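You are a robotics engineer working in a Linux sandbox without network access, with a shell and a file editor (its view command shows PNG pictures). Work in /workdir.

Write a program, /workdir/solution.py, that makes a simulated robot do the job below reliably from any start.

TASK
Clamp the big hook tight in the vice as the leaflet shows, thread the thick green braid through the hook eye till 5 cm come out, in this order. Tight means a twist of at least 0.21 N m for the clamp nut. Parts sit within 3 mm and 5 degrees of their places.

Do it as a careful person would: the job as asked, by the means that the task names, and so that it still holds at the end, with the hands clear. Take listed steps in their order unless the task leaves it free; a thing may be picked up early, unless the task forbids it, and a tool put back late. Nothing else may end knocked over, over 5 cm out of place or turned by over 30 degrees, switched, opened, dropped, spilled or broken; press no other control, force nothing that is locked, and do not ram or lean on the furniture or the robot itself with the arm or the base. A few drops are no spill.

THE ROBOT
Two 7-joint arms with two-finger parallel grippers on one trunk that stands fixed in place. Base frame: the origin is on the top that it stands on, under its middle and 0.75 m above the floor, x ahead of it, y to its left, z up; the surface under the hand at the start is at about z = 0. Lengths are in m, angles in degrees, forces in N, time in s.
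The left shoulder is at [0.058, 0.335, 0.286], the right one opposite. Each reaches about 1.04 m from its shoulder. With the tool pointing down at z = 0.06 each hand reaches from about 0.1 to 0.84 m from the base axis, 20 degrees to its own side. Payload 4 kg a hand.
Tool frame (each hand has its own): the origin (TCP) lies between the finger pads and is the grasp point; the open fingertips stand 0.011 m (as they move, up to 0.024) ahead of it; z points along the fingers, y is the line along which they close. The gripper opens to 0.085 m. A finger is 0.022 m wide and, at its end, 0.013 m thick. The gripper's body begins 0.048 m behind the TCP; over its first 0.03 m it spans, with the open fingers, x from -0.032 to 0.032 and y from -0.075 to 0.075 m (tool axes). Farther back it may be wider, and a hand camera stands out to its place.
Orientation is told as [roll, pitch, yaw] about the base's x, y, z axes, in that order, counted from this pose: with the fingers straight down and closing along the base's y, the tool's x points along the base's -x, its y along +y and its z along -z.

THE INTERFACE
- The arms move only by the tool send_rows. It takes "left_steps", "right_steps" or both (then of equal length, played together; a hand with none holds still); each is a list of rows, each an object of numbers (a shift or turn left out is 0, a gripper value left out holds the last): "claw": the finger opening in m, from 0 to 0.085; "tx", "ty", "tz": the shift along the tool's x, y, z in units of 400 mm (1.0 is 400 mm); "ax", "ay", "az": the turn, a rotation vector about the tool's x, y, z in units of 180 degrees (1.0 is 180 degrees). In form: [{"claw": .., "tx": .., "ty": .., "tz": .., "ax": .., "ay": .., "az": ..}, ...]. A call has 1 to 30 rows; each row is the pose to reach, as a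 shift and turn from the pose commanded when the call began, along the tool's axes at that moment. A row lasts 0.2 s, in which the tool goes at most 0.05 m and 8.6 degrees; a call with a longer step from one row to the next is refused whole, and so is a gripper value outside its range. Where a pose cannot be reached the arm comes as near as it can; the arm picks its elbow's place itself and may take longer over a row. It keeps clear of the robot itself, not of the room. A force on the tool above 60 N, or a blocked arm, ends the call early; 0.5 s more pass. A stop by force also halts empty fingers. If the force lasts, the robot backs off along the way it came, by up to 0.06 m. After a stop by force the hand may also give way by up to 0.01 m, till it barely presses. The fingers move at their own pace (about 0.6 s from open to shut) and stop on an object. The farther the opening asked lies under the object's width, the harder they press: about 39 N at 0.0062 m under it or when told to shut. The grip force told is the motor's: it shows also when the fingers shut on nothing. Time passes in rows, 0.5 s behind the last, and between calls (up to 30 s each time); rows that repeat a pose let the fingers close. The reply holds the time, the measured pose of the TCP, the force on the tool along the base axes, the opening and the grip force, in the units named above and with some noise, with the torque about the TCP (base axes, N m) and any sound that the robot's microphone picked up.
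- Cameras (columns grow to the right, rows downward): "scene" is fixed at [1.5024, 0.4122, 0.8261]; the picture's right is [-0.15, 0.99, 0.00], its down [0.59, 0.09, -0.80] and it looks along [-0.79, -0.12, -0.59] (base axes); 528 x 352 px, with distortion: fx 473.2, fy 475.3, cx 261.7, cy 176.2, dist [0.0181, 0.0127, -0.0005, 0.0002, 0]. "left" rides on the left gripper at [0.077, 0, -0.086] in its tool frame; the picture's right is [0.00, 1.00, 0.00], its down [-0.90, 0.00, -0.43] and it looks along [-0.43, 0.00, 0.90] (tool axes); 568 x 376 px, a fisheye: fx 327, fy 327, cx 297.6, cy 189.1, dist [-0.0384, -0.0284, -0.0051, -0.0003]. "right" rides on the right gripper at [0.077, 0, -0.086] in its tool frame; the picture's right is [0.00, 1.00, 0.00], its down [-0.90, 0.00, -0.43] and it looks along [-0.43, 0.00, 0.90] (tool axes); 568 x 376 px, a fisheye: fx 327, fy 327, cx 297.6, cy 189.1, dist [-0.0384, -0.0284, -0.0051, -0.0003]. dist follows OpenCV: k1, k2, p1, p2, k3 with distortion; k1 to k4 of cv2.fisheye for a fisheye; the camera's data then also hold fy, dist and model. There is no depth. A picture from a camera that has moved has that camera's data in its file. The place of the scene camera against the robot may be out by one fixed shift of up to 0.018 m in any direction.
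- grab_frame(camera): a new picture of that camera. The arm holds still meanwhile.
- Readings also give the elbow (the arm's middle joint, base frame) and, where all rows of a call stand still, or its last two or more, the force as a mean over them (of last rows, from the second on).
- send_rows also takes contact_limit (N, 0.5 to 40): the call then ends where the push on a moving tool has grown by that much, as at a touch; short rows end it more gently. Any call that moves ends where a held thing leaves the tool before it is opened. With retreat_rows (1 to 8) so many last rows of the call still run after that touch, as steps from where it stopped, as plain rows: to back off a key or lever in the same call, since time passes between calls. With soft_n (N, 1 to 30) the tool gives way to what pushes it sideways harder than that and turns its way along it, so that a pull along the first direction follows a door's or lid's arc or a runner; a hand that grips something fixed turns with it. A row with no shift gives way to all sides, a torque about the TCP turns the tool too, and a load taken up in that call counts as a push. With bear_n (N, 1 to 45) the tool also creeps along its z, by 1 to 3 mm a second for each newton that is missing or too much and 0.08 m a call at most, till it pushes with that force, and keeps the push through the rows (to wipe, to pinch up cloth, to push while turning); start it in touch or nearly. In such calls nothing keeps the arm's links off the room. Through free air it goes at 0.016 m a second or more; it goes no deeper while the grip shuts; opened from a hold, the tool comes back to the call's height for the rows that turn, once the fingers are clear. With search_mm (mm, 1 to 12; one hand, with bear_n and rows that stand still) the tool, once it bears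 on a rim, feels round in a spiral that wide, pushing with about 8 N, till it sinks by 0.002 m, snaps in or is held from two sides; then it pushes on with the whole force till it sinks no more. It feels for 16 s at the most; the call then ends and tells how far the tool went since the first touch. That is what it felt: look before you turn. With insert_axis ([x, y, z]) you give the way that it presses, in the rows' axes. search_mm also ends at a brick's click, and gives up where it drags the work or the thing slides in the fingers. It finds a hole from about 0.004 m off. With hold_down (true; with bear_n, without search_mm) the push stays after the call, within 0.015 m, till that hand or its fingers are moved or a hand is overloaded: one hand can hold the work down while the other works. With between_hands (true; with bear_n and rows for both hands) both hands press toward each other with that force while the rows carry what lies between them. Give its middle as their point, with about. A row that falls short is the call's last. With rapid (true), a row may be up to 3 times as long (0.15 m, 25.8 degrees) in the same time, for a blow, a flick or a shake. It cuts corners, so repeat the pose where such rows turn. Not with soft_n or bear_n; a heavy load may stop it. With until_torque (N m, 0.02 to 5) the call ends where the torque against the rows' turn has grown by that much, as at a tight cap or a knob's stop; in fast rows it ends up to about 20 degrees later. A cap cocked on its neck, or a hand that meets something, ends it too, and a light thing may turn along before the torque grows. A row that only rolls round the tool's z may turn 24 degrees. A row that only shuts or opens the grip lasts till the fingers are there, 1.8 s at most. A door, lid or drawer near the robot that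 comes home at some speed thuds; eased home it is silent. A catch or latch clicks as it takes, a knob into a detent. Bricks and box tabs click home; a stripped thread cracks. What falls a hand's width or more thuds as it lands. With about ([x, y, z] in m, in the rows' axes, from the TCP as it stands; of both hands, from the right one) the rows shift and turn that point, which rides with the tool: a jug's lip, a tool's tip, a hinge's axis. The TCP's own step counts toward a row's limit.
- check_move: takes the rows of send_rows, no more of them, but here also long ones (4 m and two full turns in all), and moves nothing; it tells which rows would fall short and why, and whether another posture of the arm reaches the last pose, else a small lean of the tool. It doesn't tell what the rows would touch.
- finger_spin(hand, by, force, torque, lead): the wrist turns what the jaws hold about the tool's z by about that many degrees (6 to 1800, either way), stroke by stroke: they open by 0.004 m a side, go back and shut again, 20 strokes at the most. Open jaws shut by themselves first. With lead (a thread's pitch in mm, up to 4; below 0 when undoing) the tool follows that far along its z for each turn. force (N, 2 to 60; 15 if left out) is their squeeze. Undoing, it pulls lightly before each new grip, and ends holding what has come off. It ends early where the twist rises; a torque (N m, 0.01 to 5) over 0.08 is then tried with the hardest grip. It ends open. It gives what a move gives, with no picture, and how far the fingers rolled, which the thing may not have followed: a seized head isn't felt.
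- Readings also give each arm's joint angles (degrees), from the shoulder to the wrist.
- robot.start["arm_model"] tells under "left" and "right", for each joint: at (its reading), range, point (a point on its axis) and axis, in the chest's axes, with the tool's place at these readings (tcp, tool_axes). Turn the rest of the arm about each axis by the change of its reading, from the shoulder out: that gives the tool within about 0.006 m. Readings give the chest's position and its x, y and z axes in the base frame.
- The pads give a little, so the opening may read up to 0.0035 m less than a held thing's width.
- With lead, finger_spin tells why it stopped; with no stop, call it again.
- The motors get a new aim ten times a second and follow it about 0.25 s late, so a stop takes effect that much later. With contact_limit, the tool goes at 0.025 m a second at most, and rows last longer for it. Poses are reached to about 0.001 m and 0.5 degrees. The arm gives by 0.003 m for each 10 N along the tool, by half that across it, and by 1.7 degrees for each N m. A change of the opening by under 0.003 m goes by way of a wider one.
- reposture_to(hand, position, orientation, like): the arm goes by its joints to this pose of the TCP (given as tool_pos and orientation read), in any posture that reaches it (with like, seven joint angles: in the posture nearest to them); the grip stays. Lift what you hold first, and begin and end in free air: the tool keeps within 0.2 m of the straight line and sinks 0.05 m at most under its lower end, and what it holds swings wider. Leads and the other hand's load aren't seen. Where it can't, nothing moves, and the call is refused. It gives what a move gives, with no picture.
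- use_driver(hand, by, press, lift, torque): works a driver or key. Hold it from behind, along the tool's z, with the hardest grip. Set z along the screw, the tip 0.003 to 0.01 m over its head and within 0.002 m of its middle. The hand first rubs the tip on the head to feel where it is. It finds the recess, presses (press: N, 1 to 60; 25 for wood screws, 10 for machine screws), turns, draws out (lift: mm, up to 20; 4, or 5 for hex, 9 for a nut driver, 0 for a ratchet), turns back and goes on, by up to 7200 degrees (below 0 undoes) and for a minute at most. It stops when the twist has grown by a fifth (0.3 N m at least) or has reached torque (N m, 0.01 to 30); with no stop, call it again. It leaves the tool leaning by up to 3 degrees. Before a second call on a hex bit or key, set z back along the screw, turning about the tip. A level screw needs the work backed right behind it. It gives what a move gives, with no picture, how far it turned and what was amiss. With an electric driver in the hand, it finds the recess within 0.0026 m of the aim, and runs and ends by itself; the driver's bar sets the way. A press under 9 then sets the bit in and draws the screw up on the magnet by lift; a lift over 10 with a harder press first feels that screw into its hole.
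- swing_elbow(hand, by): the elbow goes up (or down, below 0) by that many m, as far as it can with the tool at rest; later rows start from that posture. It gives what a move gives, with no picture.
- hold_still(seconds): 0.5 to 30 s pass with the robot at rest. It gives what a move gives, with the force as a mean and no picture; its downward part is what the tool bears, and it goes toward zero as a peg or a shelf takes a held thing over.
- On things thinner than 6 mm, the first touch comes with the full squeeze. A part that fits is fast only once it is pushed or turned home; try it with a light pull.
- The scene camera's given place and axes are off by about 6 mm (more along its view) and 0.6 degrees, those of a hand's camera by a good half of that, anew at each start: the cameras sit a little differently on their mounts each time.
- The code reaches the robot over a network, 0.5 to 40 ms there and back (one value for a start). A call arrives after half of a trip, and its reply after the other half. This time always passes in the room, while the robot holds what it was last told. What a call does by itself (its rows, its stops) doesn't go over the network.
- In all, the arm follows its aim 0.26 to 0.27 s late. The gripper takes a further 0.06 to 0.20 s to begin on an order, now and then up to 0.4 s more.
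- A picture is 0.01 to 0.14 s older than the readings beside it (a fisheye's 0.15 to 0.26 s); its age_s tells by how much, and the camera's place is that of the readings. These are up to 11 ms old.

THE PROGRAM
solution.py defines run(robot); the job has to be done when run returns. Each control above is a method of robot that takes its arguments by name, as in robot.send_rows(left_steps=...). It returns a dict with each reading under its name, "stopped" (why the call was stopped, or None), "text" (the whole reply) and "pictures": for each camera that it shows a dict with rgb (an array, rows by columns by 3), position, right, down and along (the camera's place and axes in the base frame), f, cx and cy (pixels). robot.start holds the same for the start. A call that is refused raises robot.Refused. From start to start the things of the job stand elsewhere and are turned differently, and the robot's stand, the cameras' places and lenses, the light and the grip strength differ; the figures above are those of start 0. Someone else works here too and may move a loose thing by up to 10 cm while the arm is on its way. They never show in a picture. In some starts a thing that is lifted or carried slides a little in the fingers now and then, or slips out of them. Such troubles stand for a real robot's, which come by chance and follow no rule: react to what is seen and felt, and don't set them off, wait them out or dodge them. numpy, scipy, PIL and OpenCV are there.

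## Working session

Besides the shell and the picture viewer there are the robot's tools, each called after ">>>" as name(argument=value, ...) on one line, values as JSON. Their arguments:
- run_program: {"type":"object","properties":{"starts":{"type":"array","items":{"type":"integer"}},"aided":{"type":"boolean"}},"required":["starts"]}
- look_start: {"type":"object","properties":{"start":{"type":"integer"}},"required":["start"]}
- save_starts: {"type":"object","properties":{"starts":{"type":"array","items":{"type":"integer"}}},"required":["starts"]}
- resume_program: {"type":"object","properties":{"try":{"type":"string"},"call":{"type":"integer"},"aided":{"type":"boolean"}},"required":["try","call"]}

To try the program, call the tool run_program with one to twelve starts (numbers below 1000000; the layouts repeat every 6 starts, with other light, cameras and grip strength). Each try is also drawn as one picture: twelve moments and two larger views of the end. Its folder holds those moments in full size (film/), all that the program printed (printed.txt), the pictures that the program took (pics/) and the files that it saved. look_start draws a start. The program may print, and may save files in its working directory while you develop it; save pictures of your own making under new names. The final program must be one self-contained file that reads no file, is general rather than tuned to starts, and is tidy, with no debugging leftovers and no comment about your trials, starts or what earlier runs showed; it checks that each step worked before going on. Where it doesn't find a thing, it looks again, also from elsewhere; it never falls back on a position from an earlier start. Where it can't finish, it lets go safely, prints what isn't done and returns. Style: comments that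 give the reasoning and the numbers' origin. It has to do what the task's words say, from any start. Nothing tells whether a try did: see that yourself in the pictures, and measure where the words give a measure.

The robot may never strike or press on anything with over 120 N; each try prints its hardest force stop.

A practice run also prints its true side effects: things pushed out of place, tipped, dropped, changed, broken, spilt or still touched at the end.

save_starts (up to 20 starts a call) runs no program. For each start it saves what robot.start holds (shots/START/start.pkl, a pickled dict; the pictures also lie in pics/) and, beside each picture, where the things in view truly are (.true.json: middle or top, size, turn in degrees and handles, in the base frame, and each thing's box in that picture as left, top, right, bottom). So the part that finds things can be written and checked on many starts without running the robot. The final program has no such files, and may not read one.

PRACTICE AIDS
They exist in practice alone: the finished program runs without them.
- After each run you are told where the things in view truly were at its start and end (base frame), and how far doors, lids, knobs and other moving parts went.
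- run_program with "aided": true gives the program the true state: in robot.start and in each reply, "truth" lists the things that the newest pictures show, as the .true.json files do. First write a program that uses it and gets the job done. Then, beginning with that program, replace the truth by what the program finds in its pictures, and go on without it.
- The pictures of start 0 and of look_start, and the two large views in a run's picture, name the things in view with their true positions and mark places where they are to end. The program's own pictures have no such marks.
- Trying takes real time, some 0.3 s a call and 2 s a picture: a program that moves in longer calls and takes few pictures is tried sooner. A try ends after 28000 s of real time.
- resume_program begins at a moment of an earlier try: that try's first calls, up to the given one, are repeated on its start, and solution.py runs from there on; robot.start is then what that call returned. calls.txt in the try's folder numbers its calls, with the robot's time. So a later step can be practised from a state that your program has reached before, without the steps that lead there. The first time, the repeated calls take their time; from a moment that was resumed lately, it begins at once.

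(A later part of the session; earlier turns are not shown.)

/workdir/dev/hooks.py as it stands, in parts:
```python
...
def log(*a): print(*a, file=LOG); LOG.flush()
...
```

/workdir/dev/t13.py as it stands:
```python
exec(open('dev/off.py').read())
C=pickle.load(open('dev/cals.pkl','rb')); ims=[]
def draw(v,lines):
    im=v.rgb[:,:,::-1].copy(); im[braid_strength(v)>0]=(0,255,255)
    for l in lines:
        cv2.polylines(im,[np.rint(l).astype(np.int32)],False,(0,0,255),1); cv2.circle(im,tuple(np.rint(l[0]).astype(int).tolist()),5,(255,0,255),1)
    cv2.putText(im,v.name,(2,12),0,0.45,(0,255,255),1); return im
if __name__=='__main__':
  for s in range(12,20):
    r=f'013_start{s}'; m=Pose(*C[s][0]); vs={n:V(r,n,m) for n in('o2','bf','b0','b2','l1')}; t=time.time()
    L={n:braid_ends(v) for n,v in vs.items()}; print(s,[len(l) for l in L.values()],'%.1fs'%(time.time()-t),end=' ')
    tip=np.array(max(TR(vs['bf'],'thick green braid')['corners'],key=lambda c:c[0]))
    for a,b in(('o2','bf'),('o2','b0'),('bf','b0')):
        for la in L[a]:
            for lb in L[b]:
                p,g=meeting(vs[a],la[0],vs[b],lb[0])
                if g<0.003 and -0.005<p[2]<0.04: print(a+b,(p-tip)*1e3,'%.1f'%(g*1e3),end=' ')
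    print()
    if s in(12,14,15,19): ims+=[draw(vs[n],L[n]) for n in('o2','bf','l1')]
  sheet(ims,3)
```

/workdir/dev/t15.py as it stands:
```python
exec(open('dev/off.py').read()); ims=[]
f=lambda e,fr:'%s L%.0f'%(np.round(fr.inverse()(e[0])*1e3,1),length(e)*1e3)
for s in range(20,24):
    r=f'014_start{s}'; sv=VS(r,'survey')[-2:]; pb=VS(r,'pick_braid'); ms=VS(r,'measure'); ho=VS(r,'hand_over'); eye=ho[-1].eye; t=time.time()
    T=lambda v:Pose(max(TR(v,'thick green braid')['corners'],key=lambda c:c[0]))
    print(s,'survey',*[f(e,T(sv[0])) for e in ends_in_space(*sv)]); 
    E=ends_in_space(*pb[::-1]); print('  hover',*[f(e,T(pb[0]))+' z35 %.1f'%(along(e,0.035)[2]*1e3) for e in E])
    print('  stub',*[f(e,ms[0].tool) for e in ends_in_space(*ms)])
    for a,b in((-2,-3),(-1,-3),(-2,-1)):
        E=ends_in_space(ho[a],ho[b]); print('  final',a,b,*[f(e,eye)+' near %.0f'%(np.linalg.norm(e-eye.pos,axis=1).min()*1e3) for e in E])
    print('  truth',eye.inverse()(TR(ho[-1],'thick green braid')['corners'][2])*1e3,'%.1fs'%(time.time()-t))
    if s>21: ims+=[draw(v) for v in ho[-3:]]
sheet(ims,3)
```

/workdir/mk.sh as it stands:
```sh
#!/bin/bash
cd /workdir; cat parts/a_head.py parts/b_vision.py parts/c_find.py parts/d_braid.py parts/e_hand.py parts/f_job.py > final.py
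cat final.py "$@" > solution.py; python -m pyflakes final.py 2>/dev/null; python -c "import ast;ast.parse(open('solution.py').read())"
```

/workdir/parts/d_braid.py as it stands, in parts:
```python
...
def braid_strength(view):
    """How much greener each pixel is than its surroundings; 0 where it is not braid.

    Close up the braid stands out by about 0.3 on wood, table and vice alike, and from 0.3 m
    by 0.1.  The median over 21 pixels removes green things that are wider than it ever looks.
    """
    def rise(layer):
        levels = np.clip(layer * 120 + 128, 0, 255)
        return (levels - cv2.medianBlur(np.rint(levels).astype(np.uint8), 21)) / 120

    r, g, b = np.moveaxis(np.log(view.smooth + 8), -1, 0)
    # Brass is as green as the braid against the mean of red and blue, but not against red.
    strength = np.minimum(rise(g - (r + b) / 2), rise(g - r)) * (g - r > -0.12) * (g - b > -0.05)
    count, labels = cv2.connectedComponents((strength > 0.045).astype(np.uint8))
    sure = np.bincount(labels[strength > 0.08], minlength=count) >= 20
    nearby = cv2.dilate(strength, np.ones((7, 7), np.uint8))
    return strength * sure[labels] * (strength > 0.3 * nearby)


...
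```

View /workdir/v/a.png

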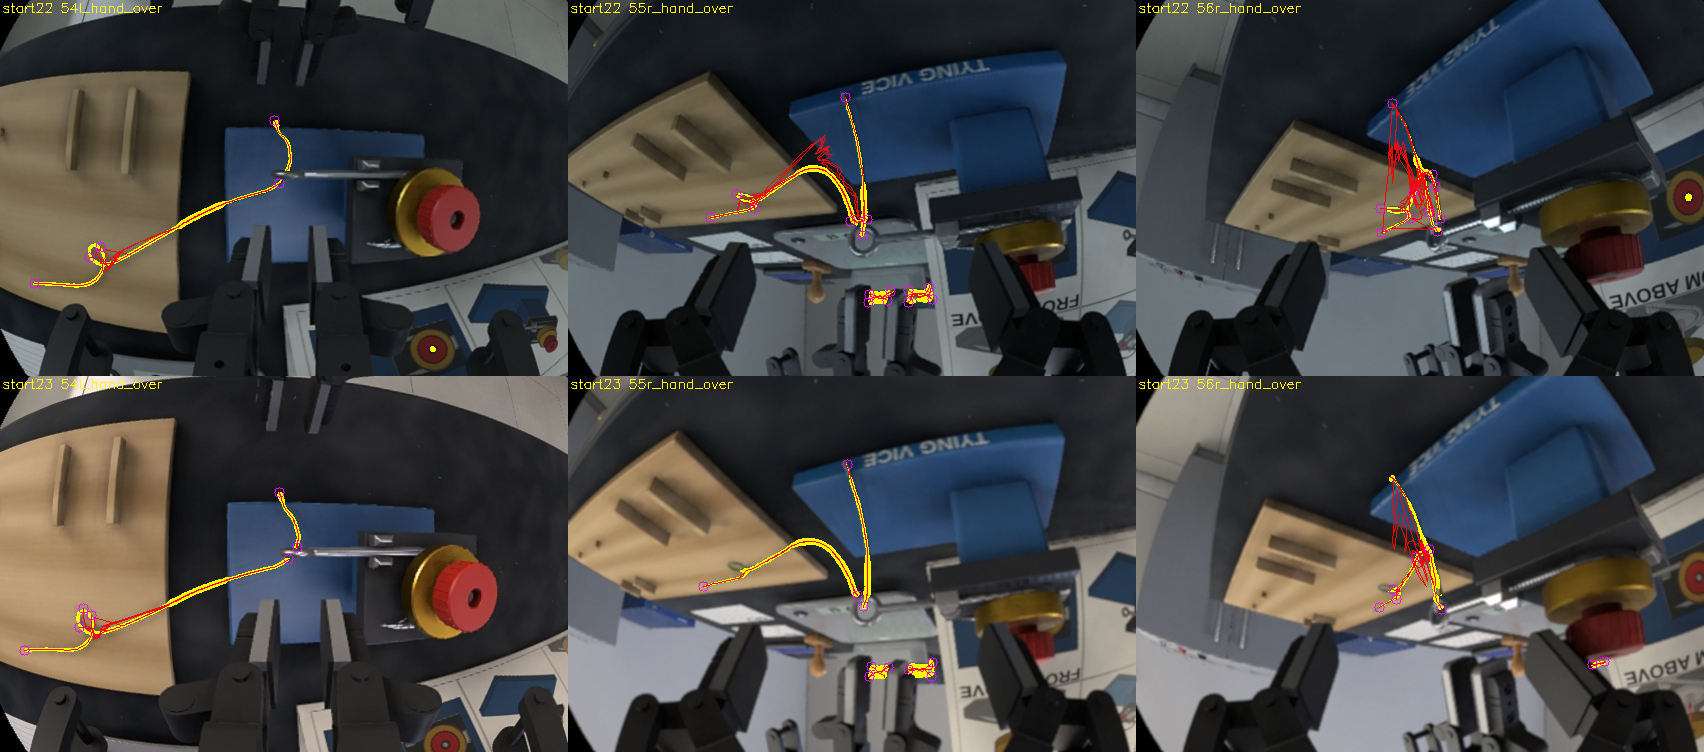

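```bash
cd /workdir; python - <<'EOF'
s=open('parts/d_braid.py').read()
old=s[s.index('    def rise(layer):'):s.index('    count, labels')]
new='''    r, g, b = np.moveaxis(np.log(view.smooth + 8), -1, 0)
    green = np.clip((g - (r + b) / 2) * 160 + 100, 92, 255)      # red counts as no less green than grey
    strength = (green - cv2.medianBlur(np.rint(green).astype(np.uint8), 21)) / 160
    strength[g - r < -0.12] = 0                                  # brass is as green by this measure
'''
open('parts/d_braid.py','w').write(s.replace(old,new))
EOF
sed -i 's/for e in E\])$/for e in E if a==-9 or (eye.inverse()(e[0])[1]<-0.02)]) if "a" in dir() else 0/' dev/t15.py; sed -i "s/    E=ends_in_space(\*pb/    a=-9; E=ends_in_space(*pb/" dev/t15.py; python dev/t15.py; python dev/t13.py | cut -c1-200
```

```text
20 survey [-2.4 -3.   3.4] L225 [-115.   -66.5  -10.8] L192
  hover [ 0.1 -0.1 -1.4] L70 z35 18.1
  stub [11.7 -0.2 14.8] L25 [  10.9 -148.7  137.4] L195 [33.5 -2.9 25.7] L25 [ -2.3  -8.3 117.2] L27 [ 8.1 -7.8 16.6] L31
  final -2 -3 [  0.4 -33.9 -66.7] L79 near 10
  final -1 -3 [  0.2 -33.7 -68.3] L112 near 9
  final -2 -1 [-32.8 -24.5 -81. ] L20 near 81 [-38.8 -30.2 -64.9] L18 near 81 [-38.  -29.2 -75.3] L10 near 81 [-75.4 -30.2 -64.5] L15 near 104 [ 31.6 -29.3 -66.7] L19 near 79 [ -7.2 -27.1 -76.4] L14 near 72 [-79.1 -26.6 -74.7] L9 near 104 [  0.7 -32.3 -68.5] L84 near 5
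  truth [  0.18 -33.34 -67.33] 4.7s
21 survey [-2.1 -3.1  3.5] L213 [-115.3  -62.5  -11.4] L189
  hover [ 0.9 -0.5  1.3] L64 z35 22.0
  stub [  6.2 -11.3  19.5] L38 [  -0.9 -123.6  138.2] L98 [34.3 -4.5 22.3] L24 [11.3  0.2 16.1] L25
  final -2 -3 [  2.7 -32.5 -66.4] L100 near 10
  final -1 -3 [  9.8 -25.9   0.3] L89 near 16 [  2.5 -32.1 -67.2] L102 near 5
  final -2 -1 [-13.9 -41.6  10.4] L261 near 19 [ -5.5 -25.  -75.3] L14 near 70 [-75.4 -30.7 -63.2] L17 near 103 [ -7.  -20.7  -2.3] L259 near 21 [  3.2 -31.2 -67.7] L147 near 9
  truth [  2.15 -31.8  -66.73] 5.9s
22 survey [-1.1 -1.   1.8] L224 [-118.8  -56.3  -11.6] L194
  hover [1.4 0.3 2.6] L57 z35 21.6
  stub [  7.4 -11.2  16.1] L50 [11.4  0.1 12.8] L25 [32.3 -4.1 25.3] L25 [   6.5 -140.4  139.1] L107
  final -2 -3 [  0.2 -33.2 -67.7] L98 near 12
  final -1 -3 [  8.  -26.9   2.6] L96 near 19 [ -0.4 -31.8 -67.9] L110 near 7
  final -2 -1 [-81.1 -31.6 -67.7] L18 near 108 [ -8.1 -29.2 -73.8] L10 near 71 [-38.2 -31.1 -72.3] L7 near 81 [ 32.  -28.2 -68.1] L19 near 78 [-37.9 -29.8 -65.2] L12 near 81 [-58.2 -59.   19.3] L5 near 81 [-58.8 -49.7  16.9] L6 near 73 [-58.7 -52.5  17.2] L6 near 75 [-14.3 -41.5  10.7] L306 near 24 [-57.1 -64.7  23.5] L12 near 84 [-57.8 -50.4  20.1] L13 near 74 [  1.5 -30.2 -70.4] L152 near 13 [-52.3 -63.4  23.3] L9 near 84 [-52.2 -44.9  18.9] L10 near 71 [-71.2 -74.2  29.4] L4 near 107 [-73.9 -63.4  27.5] L3 near 101 [-10.2 -25.2  -0.8] L288 near 25
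  truth [ -0.32 -32.66 -66.8 ] 8.6s
23 survey [-1.7 -1.2  1.5] L221 [-117.3  -62.3  -10.1] L187
  hover [-0.3 -0.1 -0.3] L60 z35 20.5
  stub [11.4  0.3 13. ] L25 [  6.7 -11.8  16.1] L43 [33.5 -3.5 23.9] L25 [  17.8 -134.9  143.1] L93
  final -2 -3 [  0.2 -35.3 -68.8] L78 near 7
  final -1 -3 [  0.8 -35.9 -67.6] L104 near 8
  final -2 -1 [-81.7 -26.7 -74.7] L13 near 109 [-75.2 -24.6 -71.5] L5 near 107 [ 32.2 -29.5 -67.3] L26 near 76 [-16.  -47.5  12.4] L98 near 31 [ -0.6 -36.8 -67. ] L99 near 4 [ -4.  -26.9 -76.8] L19 near 71 [ -7.1 -31.8   2.5] L235 near 25
  truth [  0.07 -34.12 -68.2 ] 5.8s
12 [2, 11, 4, 7, 7] 0.9s o2bf [-0.18  0.42 -0.13] 0.8 o2bf [-120.19  -54.39  -11.76] 0.0 o2b0 [-0.21  0.08  0.15] 0.4 bfb0 [-116.34 -126.32   11.43] 0.7 bfb0 [-0.39  0.48  0.7 ] 0.4 
13 [2, 11, 3, 6, 7] 0.9s o2bf [ 0.12 -0.74  1.53] 0.3 o2bf [-115.33  -62.93  -11.46] 0.7 o2b0 [ 0.44 -0.24  0.94] 0.4 bfb0 [ 0.06 -0.4  -0.47] 0.1 bfb0 [-571.97   83.67   14.61] 1.3 
14 [8, 12, 4, 9, 9] 0.8s o2bf [-0.22  0.06 -1.43] 0.6 o2bf [-108.49 -141.89    8.46] 0.8 o2b0 [-0.28 -0.52 -0.97] 1.2 bfb0 [ 0.17 -0.49  0.1 ] 0.7 
15 [2, 11, 3, 7, 4] 0.6s o2bf [0.45 0.09 0.26] 0.5 o2bf [-115.25  -62.68  -12.22] 0.3 o2b0 [0.7  0.07 0.11] 0.1 bfb0 [ 0.36  0.08 -0.7 ] 0.4 
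16 [2, 11, 4, 6, 5] 0.6s o2bf [ 0.46 -0.1  -0.19] 0.3 o2bf [-118.7   -56.39  -12.18] 0.3 o2b0 [ 0.39 -0.05 -0.17] 0.4 bfb0 [ 0.3   0.05 -0.09] 0.2 
17 [2, 10, 5, 6, 5] 0.7s o2bf [ 0.28 -0.3   2.02] 0.8 o2bf [-115.9   -61.81  -11.59] 0.7 o2b0 [ 0.88 -0.01  1.4 ] 0.3 bfb0 [ 0.23 -0.16 -0.47] 0.3 
18 [2, 11, 5, 8, 7] 0.9s o2bf [-0.88  0.46  0.88] 0.7 o2bf [-120.45  -54.45  -12.13] 0.3 o2b0 [-0.46  0.55  0.49] 1.2 bfb0 [-0.37  0.14 -0.52] 0.5 
19 [2, 9, 4, 8, 7] 0.9s o2bf [-0.76 -0.43 -0.16] 0.1 o2bf [-115.69  -63.98  -10.92] 0.7 o2b0 [-0.27 -0.36 -0.53] 0.5 bfb0 [-0.5  -0.51 -1.45] 0.7 
```

```bash
cd /workdir && cat mk.sh && wc -l parts/*.py && cat parts/a_head.py parts/b_vision.py
```

```text
#!/bin/bash
cd /workdir; cat parts/a_head.py parts/b_vision.py parts/c_find.py parts/d_braid.py parts/e_hand.py parts/f_job.py > final.py
cat final.py "$@" > solution.py; python -m pyflakes final.py 2>/dev/null; python -c "import ast;ast.parse(open('solution.py').read())"
   85 parts/a_head.py
  294 parts/b_vision.py
  138 parts/c_find.py
   93 parts/d_braid.py
  143 parts/e_hand.py
  357 parts/f_job.py
 1110 total
"""Clamp the big hook in the tying vice, then thread the green braid through its eye.

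The left hand lays the hook round the vice's boss, puts disc and nut on the stud, spins the
nut tight and pushes the braid's tip through the eye; the right hand pulls the braid on.
Every place comes from the hand cameras.  Lengths are in m, angles in degrees.
"""
import cv2
import numpy as np
from scipy.optimize import least_squares
from scipy.signal import savgol_filter
from scipy.sparse.csgraph import dijkstra
from scipy.spatial import KDTree
from scipy.spatial.transform import Rotation

X, Y, Z = np.eye(3)
MM = 0.001


class Trouble(Exception):
    """A step that cannot be finished."""


# ---------------------------------------------------------------- geometry

def unit(vector):
    return vector / np.maximum(np.linalg.norm(vector, axis=-1, keepdims=True), 1e-12)


def turn(axis, degrees):
    return Rotation.from_rotvec(unit(np.asarray(axis, float)) * np.radians(degrees)).as_matrix()


def bearing(vector):
    return float(np.degrees(np.arctan2(vector[1], vector[0])))


def angle_between(a, b):
    return float(np.degrees(np.arccos(np.clip(unit(a) @ unit(b), -1, 1))))


class Pose:
    """A frame: its origin and its axes (the columns of rot)."""

    def __init__(self, pos, rot=None):
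        self.pos = np.array(pos, float)
        self.rot = np.eye(3) if rot is None else np.array(rot, float)

    def __call__(self, points):
        """Points of this frame, told in the outer frame."""
        return np.asarray(points) @ self.rot.T + self.pos

    def __matmul__(self, other):
        return Pose(self(other.pos), self.rot @ other.rot)

    def inverse(self):
        return Pose(-self.rot.T @ self.pos, self.rot.T)

    def shifted(self, by):
        return Pose(self.pos + by, self.rot)

    def nudged(self, step):
        """Shifted by step[:3] and turned by the rotation vector step[3:6], in its own axes."""
        return self @ Pose(step[:3], Rotation.from_rotvec(step[3:6]).as_matrix())

    @property
    def yaw(self):
        return bearing(self.rot[:, 0])


def holding(point, at, rot):
    """The pose with axes rot whose own point `point` lies at the place `at`."""
    return Pose(at - rot @ point, rot)


FINGERS_DOWN = np.diag([-1.0, 1.0, -1.0])       # the tool's axes at orientation [0, 0, 0]


def facing(heading, lean=0.0):
    """Tool axes, fingers down, with the camera on the side `heading` of the hand.

    A positive lean swings the fingertips toward the camera's side.
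    """
    return turn(Z, heading - 180) @ turn(Y, lean) @ FINGERS_DOWN


# ---------------------------------------------------------------- pictures

# Colours are differences of logarithms, which a change of brightness leaves alone.
# Typical values: nut red 0.9 (wood 0.2), brass yellow 0.9 (wood 0.35), vice blue 0.6
# (table 0.1).  DARK and LIGHT go by red alone, in which the vice's blue is dark too.
# ANY stands for any change of colour.
RED, YELLOW, BLUE, DARK, LIGHT, ANY = range(6)


class View:
    """A fisheye picture and the way between its pixels and the base frame."""

    def __init__(self, picture, tool, mount):
        """mount is the camera's pose in the tool's frame."""
        self.rgb = np.asarray(picture["rgb"], np.uint8)
        self.tool, self.camera = tool, tool @ mount
        self.focal = np.array([picture["f"], picture["fy"]])
        self.centre = np.array([picture["cx"], picture["cy"]])
        self.lens = np.r_[np.asarray(picture["dist"])[3::-1], 1.0]
        self.smooth = cv2.GaussianBlur(self.rgb.astype(np.float32), (0, 0), 0.6)
        self.light = 2 * cv2.GaussianBlur(self.smooth.mean(axis=2), (0, 0), 8) + 30
        # 8 grey levels are added so that the grain of dark pixels does not pass for colour.
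        r, g, b = np.moveaxis(np.log(self.smooth + 8), -1, 0)
        self.colours = np.dstack([r - g, g - b, b - r, -r, r])

    def project(self, points):
        """Pixels of base-frame points; far outside the picture for those beyond the lens."""
        local = (np.asarray(points) - self.camera.pos) @ self.camera.rot
        off_axis = np.arctan2(np.linalg.norm(local[..., :2], axis=-1), local[..., 2])
        radius = np.where(off_axis < 1.2, off_axis * np.polyval(self.lens, off_axis ** 2), 9.0)
        return unit(local[..., :2]) * radius[..., None] * self.focal + self.centre

    def own_rays(self, pixels):
        flat = (np.asarray(pixels, float) - self.centre) / self.focal
        radius = np.linalg.norm(flat, axis=-1, keepdims=True)
        off_axis = radius
        for _ in range(12):
            off_axis = radius / np.polyval(self.lens, np.minimum(off_axis, 1.2) ** 2)
        return np.concatenate([unit(flat) * np.sin(off_axis), np.cos(off_axis)], axis=-1)

    def rays(self, pixels):
        return self.own_rays(pixels) @ self.camera.rot.T

    def at_height(self, pixels, z):
        rays = self.rays(pixels)
        return self.camera.pos + rays * (z - self.camera.pos[2]) / rays[..., 2:]

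    def sees(self, pixels):
        return np.all((pixels > 2) & (pixels < np.array(self.rgb.shape[1::-1]) - 3), axis=-1)

    @staticmethod
    def sample(image, pixels):
        """Values of an image (of up to four layers) at a grid of pixels."""
        grid = np.atleast_3d(pixels).astype(np.float32) if pixels.ndim == 3 else pixels[None].astype(np.float32)
        values = cv2.remap(image, grid, None, cv2.INTER_LINEAR, borderMode=cv2.BORDER_REPLICATE)
        return values if pixels.ndim == 3 else values[0]

    def colour_at(self, colour, points):
        return self.sample(self.colours[..., colour], self.project(points))


class Plan:
    """A picture redrawn as a map of the plane at height z, one pixel to the mm."""

    def __init__(self, view, z, half=0.25):
        middle = view.at_height(view.centre, z)
        self.corner = middle - half * (X + Y)
        steps = np.arange(int(2 * half / MM))
        self.view = view
        self.pixels = view.project(self.place(np.dstack(np.meshgrid(steps, steps))))
        self.seen = view.sees(self.pixels)

    def place(self, cells):
        cells = np.asarray(cells, float)
        return self.corner + MM * (cells[..., :1] * X + cells[..., 1:] * Y)

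    def layer(self, image):
        return self.view.sample(image, self.pixels)

    def blobs(self, colour, level, least, most):
        """Bounding rectangles (middle, sides, angle) of the patches of a colour, by area in mm^2."""
        mask = (self.layer(self.view.colours[..., colour]) > level) & self.seen
        mask = cv2.morphologyEx(mask.astype(np.uint8), cv2.MORPH_OPEN, np.ones((3, 3), np.uint8))
        outlines, _ = cv2.findContours(mask, cv2.RETR_EXTERNAL, cv2.CHAIN_APPROX_SIMPLE)
        boxes = [cv2.minAreaRect(o) for o in outlines if least < cv2.contourArea(o) < most]
        return [(self.place(middle), np.array(sides) * MM, angle) for middle, sides, angle in boxes]


# ---------------------------------------------------------------- camera mounts

def told_camera(picture):
    axes = np.array([picture["right"], picture["down"], picture["along"]]).T
    return Pose(picture["position"], Rotation.from_matrix(axes).as_matrix())


def find_mount(views, told):
    """How a camera really sits on its hand, starting from the told mount.

    The two rays to a feature seen in two pictures must meet.  Returns the mount under which
    they meet best, and how many features then agree within a pixel.
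    """
    sift = cv2.SIFT_create(contrastThreshold=0.02, enable_precise_upscale=True)
    found = [sift.detectAndCompute(cv2.cvtColor(v.rgb, cv2.COLOR_RGB2GRAY), None) for v in views]
    rays = [v.own_rays([k.pt for k in keys]) if keys else None for v, (keys, _) in zip(views, found)]
    pairs = []
    for i, (keys, looks) in enumerate(found):
        for j in range(i):
            if len(keys) < 2 or len(found[j][0]) < 2:
                continue
            for best, second in cv2.BFMatcher().knnMatch(looks, found[j][1], k=2):
                # Large features shift with the point of view, so only small ones count.
                if best.distance < 0.75 * second.distance and keys[best.queryIdx].size < 8:
                    pairs.append((i, j, rays[i][best.queryIdx], rays[j][best.trainIdx]))
    if len(pairs) < 50:
        return told, 0
    first, second, own_a, own_b = (np.array(column) for column in zip(*pairs))

    def misses(error):
        """For each pair the gap between the rays in pixels, and whether it is worth using."""
        cameras = [v.tool @ told.nudged(error) for v in views]
        places, axes = np.array([c.pos for c in cameras]), np.array([c.rot for c in cameras])
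        a, b = np.einsum("nij,nj->ni", axes[first], own_a), np.einsum("nij,nj->ni", axes[second], own_b)
        base, across = places[second] - places[first], np.cross(a, b)
        sine = np.maximum(np.linalg.norm(across, axis=1), 1e-6)
        ranges = np.array([np.sum(np.cross(base, ray) * across, 1) for ray in (b, a)]) / sine ** 2
        gap = np.sum(base * across, 1) / sine / np.maximum(np.hypot(*ranges), 1e-6) * views[0].focal[0]
        # Nearer than 0.14 m are only the robot's own fingers; beyond 0.8 m is the room.
        return gap, (ranges.min(0) > 0.14) & (ranges.max(0) < 0.8) & (sine > 0.1)

    usual = np.r_[[4 * MM] * 3, [np.radians(0.35)] * 3]      # the mounts' stated error
    error = np.zeros(6)
    for gate, grain in ((14, 2.0), (3, 0.5), (1, 0.3)):
        gap, usable = misses(error)
        use = usable & (np.abs(gap) < gate)
        error = least_squares(lambda e: np.r_[misses(e)[0][use], 0.3 * e / usual], error,
                              loss="cauchy", f_scale=grain, x_scale=usual).x
    return told.nudged(error), int(use.sum())


# ---------------------------------------------------------------- shapes

# Each shape is a function of the camera's place in the part's own frame.  It returns points
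# of the part's outline, the outward direction there, and the colour that falls off outward.
# All sizes were measured on the parts.

def circle(radius, z, count=48):
    angles = np.linspace(0, 2 * np.pi, count, endpoint=False)
    outward = np.c_[np.cos(angles), np.sin(angles), np.zeros(count)]
    return outward * radius + z * Z, outward


def joined(*pieces):
    return (np.vstack([p[0] for p in pieces]), np.vstack([p[1] for p in pieces]),
            np.concatenate([np.full(len(p[0]), p[2]) for p in pieces]))


def wire_outline(line, radius, eye, colour=ANY):
    tangent = unit(np.gradient(line, axis=0))
    side = unit(np.cross(tangent, line - eye))
    return np.vstack([line + radius * side, line - radius * side]), np.vstack([side, -side]), colour


# The vice's frame: origin on the table under the stud, x along the hook's shank toward its eye.
BASE_MIDDLE, BASE_HALF, BASE_TOP = 35.3 * MM, np.array([75 * MM, 47.5 * MM]), 12 * MM
PLATE_TOP, BOSS_TOP, STUD_TOP, BOSS_RADIUS = 76 * MM, 79 * MM, 106 * MM, 16 * MM


def base_shape(eye):
    pieces = []
    for outward, along in ((X, Y), (-X, Y), (Y, X), (-Y, X)):
        reach, length = BASE_HALF @ np.abs(outward[:2]), BASE_HALF @ along[:2] - 5 * MM
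        edge = BASE_MIDDLE * X + reach * outward + np.linspace(-length, length, int(length / 0.002))[:, None] * along
        wall_seen = (eye - edge[0]) @ outward > 0
        pieces.append((edge + (0 if wall_seen else BASE_TOP) * Z, np.tile(outward, (len(edge), 1)), BLUE))
    return joined(*pieces)


# The hook's frame: origin in the middle of the bend, x along the shank, z up when it lies as
# the leaflet shows.  The eye stands upright, so its axis is y.
BEND, WIRE = 19.2 * MM, 1.8 * MM
EYE = np.array([77.5 * MM, -BEND, 0])
EYE_RING, EYE_WIRE = 6.65 * MM, 1.65 * MM


def hook_line(shank_end):
    """The wire's middle line from the barb round the bend to a place on the shank."""
    arc = np.radians(np.arange(90, 270, 6))
    point, shank = np.arange(0.016, 0.001, -0.002), np.arange(0, shank_end, 0.002)
    return np.vstack([point[:, None] * X + BEND * Y, BEND * np.c_[np.cos(arc), np.sin(arc), 0 * arc],
                      shank[:, None] * X - BEND * Y])


def ring_line():
    arc = np.radians(np.arange(-150, 151, 12))
    return EYE + EYE_RING * np.c_[np.cos(arc), 0 * arc, np.sin(arc)]


def hook_shape(colour, shank_end=0.068):
    """The hook against a ground from which it differs by this colour.

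    A shorter shank leaves out the eye as well, for a hook of which the fingers hide that end.
    """
    lines = [(hook_line(shank_end), WIRE)] + [(ring_line(), EYE_WIRE)] * (shank_end >= 0.068)
    return lambda eye: joined(*(wire_outline(line, radius, eye, colour) for line, radius in lines))


def eye_shape(eye):
    """The part of the hook that stands out of the vice."""
    shank = np.arange(0.044, 0.068, 0.002)[:, None] * X - BEND * Y
    return joined(wire_outline(shank, WIRE, eye, LIGHT), wire_outline(ring_line(), EYE_WIRE, eye, LIGHT))


def about(point, shape):
    """The same shape with its origin moved to this point, so that a fit turns it there."""
    def moved(eye):
        points, outward, colours = shape(eye + point)
        return points - point, outward, colours
    return moved


# ---------------------------------------------------------------- fitting a shape

def edge_profiles(view, shape, pose, offsets):
    """How strong an edge is at each offset (pixels) across each point of the outline.

    Also returns how far each point moves outward, in pixels, for each of the pose's six
    freedoms and for a shift of the camera along its view.
    """
    points, outward, colours = shape(pose.inverse()(view.camera.pos))
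    pixels = view.project(pose(points))
    normal = unit(view.project(pose(points + 0.1 * MM * outward)) - pixels)
    small = 1e-5
    moved = [pose.nudged(small * step)(points) for step in np.eye(6)]
    moved.append(pose(points) - small * view.camera.rot[:, 2])
    slopes = np.array([np.sum((view.project(m) - pixels) * normal, axis=1) / small for m in moved]).T

    def drop(image, span):
        inner, outer = (pixels[:, None] + (offsets[None, :, None] + d) * normal[:, None] for d in (-span, span))
        return view.sample(image, inner) - view.sample(image, outer)

    # The plain values tell where an edge is; the colours, which smear it, only whose it is.
    strength = np.linalg.norm(drop(view.smooth, 1), axis=-1) / view.sample(view.light, pixels)[:, None]
    for colour in set(colours) - {ANY}:
        rows = colours == colour
        strength[rows] *= np.clip(drop(view.colours[..., colour], 2.5)[rows] / 0.2, 0, 1)
    seen = view.sees(pixels)
    return strength[seen], slopes[seen], len(points)


def fit_shape(views, shape, guess, shift, tilt=(0, 0, 0), depth=0.0):
    """Move a shape onto the edges in the pictures.

    shift (mm), tilt (degrees) and depth (mm, of the cameras along their view) tell how far
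    the guess may be off.  Returns the pose, the share of its outline that lies on edges, and
    the depth correction.  Many trial poses are scored first, so that clutter cannot capture
    the fit; least squares on the nearest edges then finishes it.
    """
    spread = np.r_[np.broadcast_to(shift, 3) * MM, np.radians(tilt), depth * MM]
    offsets = np.arange(-40, 40.01, 0.5)
    random = np.random.default_rng(0)
    told = [v.camera for v in views]
    total, share = np.zeros(7), 0.0
    for width in (1.0, 0.4, 0.15, 0, 0, 0):
        pose = guess.nudged(spread * total)
        for view, camera in zip(views, told):
            view.camera = camera.shifted(camera.rot[:, 2] * spread[6] * total[6])
        parts = [edge_profiles(v, shape, pose, offsets) for v in views]
        strength, slopes = np.vstack([p[0] for p in parts]), np.vstack([p[1] for p in parts]) * spread
        if len(strength) < 10:
            break
        rows = np.arange(len(strength))
        if width:
            # An edge counts fully from a step of 0.25; wide searches see it blurred.
            votes = cv2.GaussianBlur(np.tanh(strength / 0.25), (0, 0), sigmaX=0.1 + 3 * width, sigmaY=0.01)
            steps = np.vstack([np.zeros(7), random.uniform(-width, width, (4000, 7)) * (spread > 0)])
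            cells = np.clip(np.rint((steps @ slopes.T - offsets[0]) / 0.5), 0, len(offsets) - 1).astype(int)
            score = votes[rows, cells].mean(axis=1) - 0.01 * np.sum((total + steps) ** 2, axis=1)
            total = total + steps[np.argmax(score)]
        else:
            near = np.abs(offsets) <= 2
            local = strength[:, near]
            peak = local.argmax(axis=1)
            on_edge = (peak > 0) & (peak < local.shape[1] - 1) & (local.max(axis=1) > 0.07)
            left, top, right = (local[rows, np.clip(peak + d, 0, local.shape[1] - 1)] for d in (-1, 0, 1))
            miss = offsets[near][peak] + 0.25 * (right - left) / np.maximum(2 * top - left - right, 1e-6)
            weight = on_edge * np.tanh(top / 0.25) / (1 + (miss / 0.8) ** 2)
            total = total + np.linalg.solve((slopes.T * weight) @ slopes + np.eye(7),
                                            (slopes.T * weight) @ miss - total)
            share = float(np.sum(on_edge & (np.abs(miss) < 1.2))) / sum(p[2] for p in parts)
    for view, camera in zip(views, told):
        view.camera = camera
    return guess.nudged(spread * total), share, spread[6] * total[6]
```

```bash
cd /workdir && cat parts/c_find.py parts/d_braid.py
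```

```text
# ---------------------------------------------------------------- vice and parts

BOARD_TOP, REST_TOP = 9 * MM, 21 * MM       # the parts board, and the rests that stand on it
TIP = 24 * MM                               # how far the shut fingertips stand ahead of the TCP


def find_vice(views):
    """The vice's frame from pictures taken high above it, or None."""
    best, best_share = None, 0.4
    for view in views:
        for middle, sides, angle in Plan(view, BASE_TOP, 0.3).blobs(BLUE, 0.4, 4000, 22000):
            for yaw in angle + np.arange(0, 360, 90):
                guess = holding(BASE_MIDDLE * X + BASE_TOP * Z, middle, turn(Z, yaw))
                pose, share, _ = fit_shape([view], base_shape, guess, (20, 20, 0), (0, 0, 10))
                # The base looks alike both ways round; the grey head stands on one end only.
                head = pose(circle(22 * MM, PLATE_TOP)[0])
                free = pose(circle(10 * MM, BASE_TOP)[0] + 0.09 * X)
                blue = [np.median(view.colour_at(BLUE, spot)) for spot in (head, free)]
                if share > best_share and blue[0] < 0.3 < blue[1]:
                    best, best_share = pose, share
    return best


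class Round:
    """Disc or nut.  Its frame has the origin in the middle of its foot and z up its bore."""

    def __init__(self, name, radius, height, waist, bore, colour, reach, seat):
        """waist: where the wall's full radius begins.  reach: how far the fingertips stand
        ahead of the TCP at this width.  seat: the foot's height when it is set on the stud."""
        self.name, self.radius, self.height, self.waist = name, radius, height, waist
        self.bore, self.colour, self.reach = bore, colour, reach
        self.width, self.opening = 2 * radius, 2 * radius + 0.022
        # Turned so, the fingers come down between the vice's fork and its heel stop.
        self.seat = Pose(seat * Z, turn(Z, -45))
        self.entry = STUD_TOP - seat

    def shape(self, eye):
        rim, outward = circle(self.radius, self.height - 0.3 * MM)
        wall_seen = np.sum((eye - rim) * outward, axis=1) > 0
        rim[wall_seen, 2] = self.waist
        return joined((rim, outward, self.colour), (*circle(self.bore, self.height, 16), DARK))

    def guesses(self, view):
        face = np.pi * (self.radius / MM) ** 2
        for middle, sides, _ in Plan(view, BOARD_TOP + self.height).blobs(self.colour, 0.62, 0.6 * face, 2.2 * face):
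            if 0.8 < sides.min() / self.width < 1.25:
                yield fit_shape([view], self.shape, Pose(middle - self.height * Z), (10, 10, 0))[0]

    def fit_lying(self, views, guess):
        return fit_shape(views, self.shape, guess, (6, 6, 10))[:2]

    def fit_held(self, view, guess):
        # The pads centre it; it can slide along them and tip about the line between them.
        return fit_shape([view], self.shape, guess, (8, 1.5, 8), (0, 12, 0))[:2]

    def fit_seated(self, views, guess):
        return fit_shape(views, self.shape, guess, (2, 2, 14))[:2]

    def grasp(self, pose, hand):
        """The tool's pose for taking it, and its own pose with x turned the same way."""
        heading = bearing(pose.pos - hand.shoulder)
        rot = hand.facing_within_reach(pose.pos, heading)
        # The fingers' lowest corner stays 1.5 mm over what it stands on.
        tips = pose.pos + max(self.waist - 2.5 * MM, 1.5 * MM + 11 * MM * abs(rot[2, 0])) * Z
        return holding(self.reach * Z, tips, rot), Pose(pose.pos, turn(Z, heading))


def steel_map(plan):
    """Where a thin thing is greyer than the wood or paint round it, or lighter than the table."""
    flat = plan.layer(plan.view.rgb)
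    here, around = np.log(flat + 8.0), np.log(cv2.medianBlur(flat, 15) + 8.0)
    tint_here, tint_around = np.abs(here[..., 0] - here[..., 2]), np.abs(around[..., 0] - around[..., 2])
    greyer = (tint_around - tint_here) / 0.25
    lighter = (here - around).min(axis=2) / 0.6 * (tint_around < 0.25) * (tint_here < 0.25)
    braid = cv2.dilate(plan.layer(braid_strength(plan.view)), np.ones((5, 5), np.uint8))
    return (np.clip(np.maximum(greyer, lighter), 0, 1) * plan.seen * (braid == 0)).astype(np.float32)


class Hook:
    """The hook, lying the same way up as in the vice."""

    name, width, opening = "big hook", 4 * MM, 0.025
    seat = Pose((PLATE_TOP + 2 * MM) * Z)
    entry = 12 * MM                         # the fork's prongs are the first thing it can meet
    grip = 62 * MM * X - BEND * Y           # the stretch of shank that stands free of rests and vice

    def guesses(self, view):
        """Turn and slide a drawing of the hook over the steel map."""
        line = np.vstack([hook_line(EYE[0] + EYE_RING), np.arange(0.018, 0.028, 0.002)[:, None] * X + BEND * Y])
        middle = (line.max(axis=0) + line.min(axis=0)) / 2
        for z in (REST_TOP + 2 * MM, BOARD_TOP + 3 * MM, 3 * MM):
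            plan = Plan(view, z, 0.22)
            steel = steel_map(plan)
            matches = []
            for yaw in range(0, 360, 4):
                drawing = np.zeros((135, 135), np.float32)
                for cell in np.rint((line - middle) @ turn(Z, yaw).T / MM + 67).astype(int):
                    drawing[cell[1], cell[0]] += 1 / len(line)
                drawing = cv2.GaussianBlur(drawing, (0, 0), 1.2) - cv2.GaussianBlur(drawing, (0, 0), 5)
                _, score, _, cell = cv2.minMaxLoc(cv2.filter2D(steel, -1, drawing))
                matches.append((score, yaw, cell))
            score, yaw, cell = max(matches)
            if score > 0.28:                # the hook scores about 0.45, clutter up to 0.23
                yield holding(middle, plan.place(cell), turn(Z, yaw))

    def fit_lying(self, views, guess):
        # Steel is bluer than wood, which tells its edges from those of rests and shadows.
        on_wood = np.median(views[0].colour_at(BLUE, guess(circle(0.03, 0)[0]))) < -0.2
        shape = hook_shape(BLUE if on_wood else LIGHT)
        pose, share, _ = fit_shape(views, shape, guess, (6, 6, 8), (0, 5, 5))
        if abs(pose.pos[2] - REST_TOP - 2 * MM) < 4 * MM and angle_between(pose.rot[:, 2], Z) < 4:
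            level = Pose([*pose.pos[:2], REST_TOP + 2 * MM], turn(Z, pose.yaw))
            pose, share, _ = fit_shape(views, shape, level, (3, 3, 0), (0, 0, 2))
        return pose, share

    def fit_held(self, view, guess):
        shape = about(self.grip, hook_shape(LIGHT, shank_end=0.046))
        pose, share, _ = fit_shape([view], shape, guess @ Pose(self.grip), (8, 0.5, 4), (1, 12, 1))
        return pose @ Pose(-self.grip), share

    def fit_seated(self, views, guess):
        return fit_shape(views, hook_shape(LIGHT), guess, (5, 5, 6), (3, 5, 5))[:2]

    def grasp(self, pose, hand):
        """The tool's pose for taking it, the camera over the bend, and its own pose."""
        shank = pose(self.grip)
        rot = hand.facing_within_reach(shank, pose.yaw + 180)
        # The fingertips reach 8 mm under the shank on the rests, less where it lies on its eye.
        depth = 8 * MM if shank[2] > REST_TOP else 4 * MM
        return holding(TIP * Z, shank - depth * Z, rot), pose


HOOK = Hook()
DISC = Round("clamp disc", 23.6 * MM, 12 * MM, 0.0, 5.2 * MM, YELLOW, reach=21.5 * MM, seat=PLATE_TOP + 4 * MM)
# The nut slides 6 mm onto the stud's plain tip before the thread begins.
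NUT = Round("clamp nut", 15.9 * MM, 19 * MM, 6.4 * MM, 4.3 * MM, RED, reach=23.5 * MM, seat=STUD_TOP - 6 * MM)


# ---------------------------------------------------------------- the braid

def braid_strength(view):
    """How much greener each pixel is than its surroundings; 0 where it is not braid.

    Close up the braid stands out by about 0.3 on wood, table and vice alike, and from 0.3 m
    by 0.1.  The median over 21 pixels removes green things that are wider than it ever looks.
    """
    r, g, b = np.moveaxis(np.log(view.smooth + 8), -1, 0)
    green = np.clip((g - (r + b) / 2) * 160 + 100, 92, 255)      # red counts as no less green than grey
    strength = (green - cv2.medianBlur(np.rint(green).astype(np.uint8), 21)) / 160
    strength[g - r < -0.12] = 0                                  # brass is as green by this measure
    count, labels = cv2.connectedComponents((strength > 0.045).astype(np.uint8))
    sure = np.bincount(labels[strength > 0.08], minlength=count) >= 20
    nearby = cv2.dilate(strength, np.ones((7, 7), np.uint8))
    return strength * sure[labels] * (strength > 0.3 * nearby)


def braid_ends(view):
    """Each end of green line in a picture, as pixels along its middle from the tip inward.

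    At an end, the green pixels nearby all lie to one side.  Where the braid only passes out
    of sight it seems to end as well; a second picture tells the two apart.
    """
    strength = braid_strength(view)
    cells = np.argwhere(strength > 0)[:, ::-1].astype(float)
    if len(cells) < 12:
        return []
    weights, tree = strength[strength > 0], KDTree(cells)
    neighbours = tree.sparse_distance_matrix(tree, 3.0, output_type="coo_matrix").tocsr()
    lopsided = np.array([np.linalg.norm(cells[near].mean(axis=0) - cell)
                         for cell, near in zip(cells, tree.query_ball_point(cells, 14))])
    lines = []
    while lopsided.max() > 5:
        start = np.argmax(lopsided)
        way = dijkstra(neighbours, indices=start, limit=204)
        lopsided[way < 14] = 0
        bands = [(way >= low) & (way < low + 4) for low in range(4, 200, 2)]
        line = [np.average(cells[band], axis=0, weights=weights[band]) for band in bands if band.any()]
        if len(line) < 6:
            continue
        # The tip is where the green has faded to half, along the line's last stretch.
        onward = line[0] + np.arange(0, 12, 0.25)[:, None] * unit(line[0] - line[4])
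        fade = view.sample(strength, onward)
        lines.append(np.vstack([onward[np.nonzero(fade >= 0.5 * fade[0])[0][-1]], line]))
    return lines


def meeting(view_a, pixels_a, view_b, pixels_b):
    """Where the rays of two pictures pass nearest to each other, and the gap between them."""
    a, b = view_a.rays(pixels_a), view_b.rays(pixels_b)
    base, across = view_b.camera.pos - view_a.camera.pos, np.cross(a, b)
    reach_a, reach_b = (np.sum(np.cross(base, ray) * across, -1, keepdims=True)
                        / np.maximum(np.sum(across ** 2, -1, keepdims=True), 1e-9) for ray in (b, a))
    on_a, on_b = view_a.camera.pos + reach_a * a, view_b.camera.pos + reach_b * b
    return (on_a + on_b) / 2, np.linalg.norm(on_a - on_b, axis=-1)


def along(line, distances):
    """The points of a line at these distances from its beginning."""
    travelled = np.r_[0, np.cumsum(np.linalg.norm(np.diff(line, axis=0), axis=1))]
    return np.stack([np.interp(distances, travelled, column) for column in line.T], axis=-1)


def length(line):
    return float(np.linalg.norm(np.diff(line, axis=0), axis=1).sum())


def ends_in_space(first, second):
    """The ends of the braid that both pictures show, as lines in the base frame, tip first.

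    From the tip on, each pixel of the first line is paired with the pixel of the second whose
    ray meets its own nearest to the point before.  Lines that are not the same soon part.
    """
    ends, others = [], [along(line, np.arange(0, length(line), 0.5)) for line in braid_ends(second)]
    for line in braid_ends(first):
        for other in others:
            tip, gap = meeting(first, line[0], second, other[0])
            if gap > 2.5 * MM or np.linalg.norm(first.project(tip) - line[0]) > 5:
                continue
            end = [tip]
            for pixel in along(line, np.arange(2, length(line), 2)):
                points, gaps = meeting(first, pixel, second, other)
                steps = np.linalg.norm(points - end[-1], axis=1)
                best = np.argmin(gaps + 0.15 * steps)
                if gaps[best] > 1.5 * MM or steps[best] > 8 * MM:
                    break
                end.append(points[best])
            if len(end) >= 7:
                ends.append(savgol_filter(end, 7, 1, axis=0))
    return ends
```

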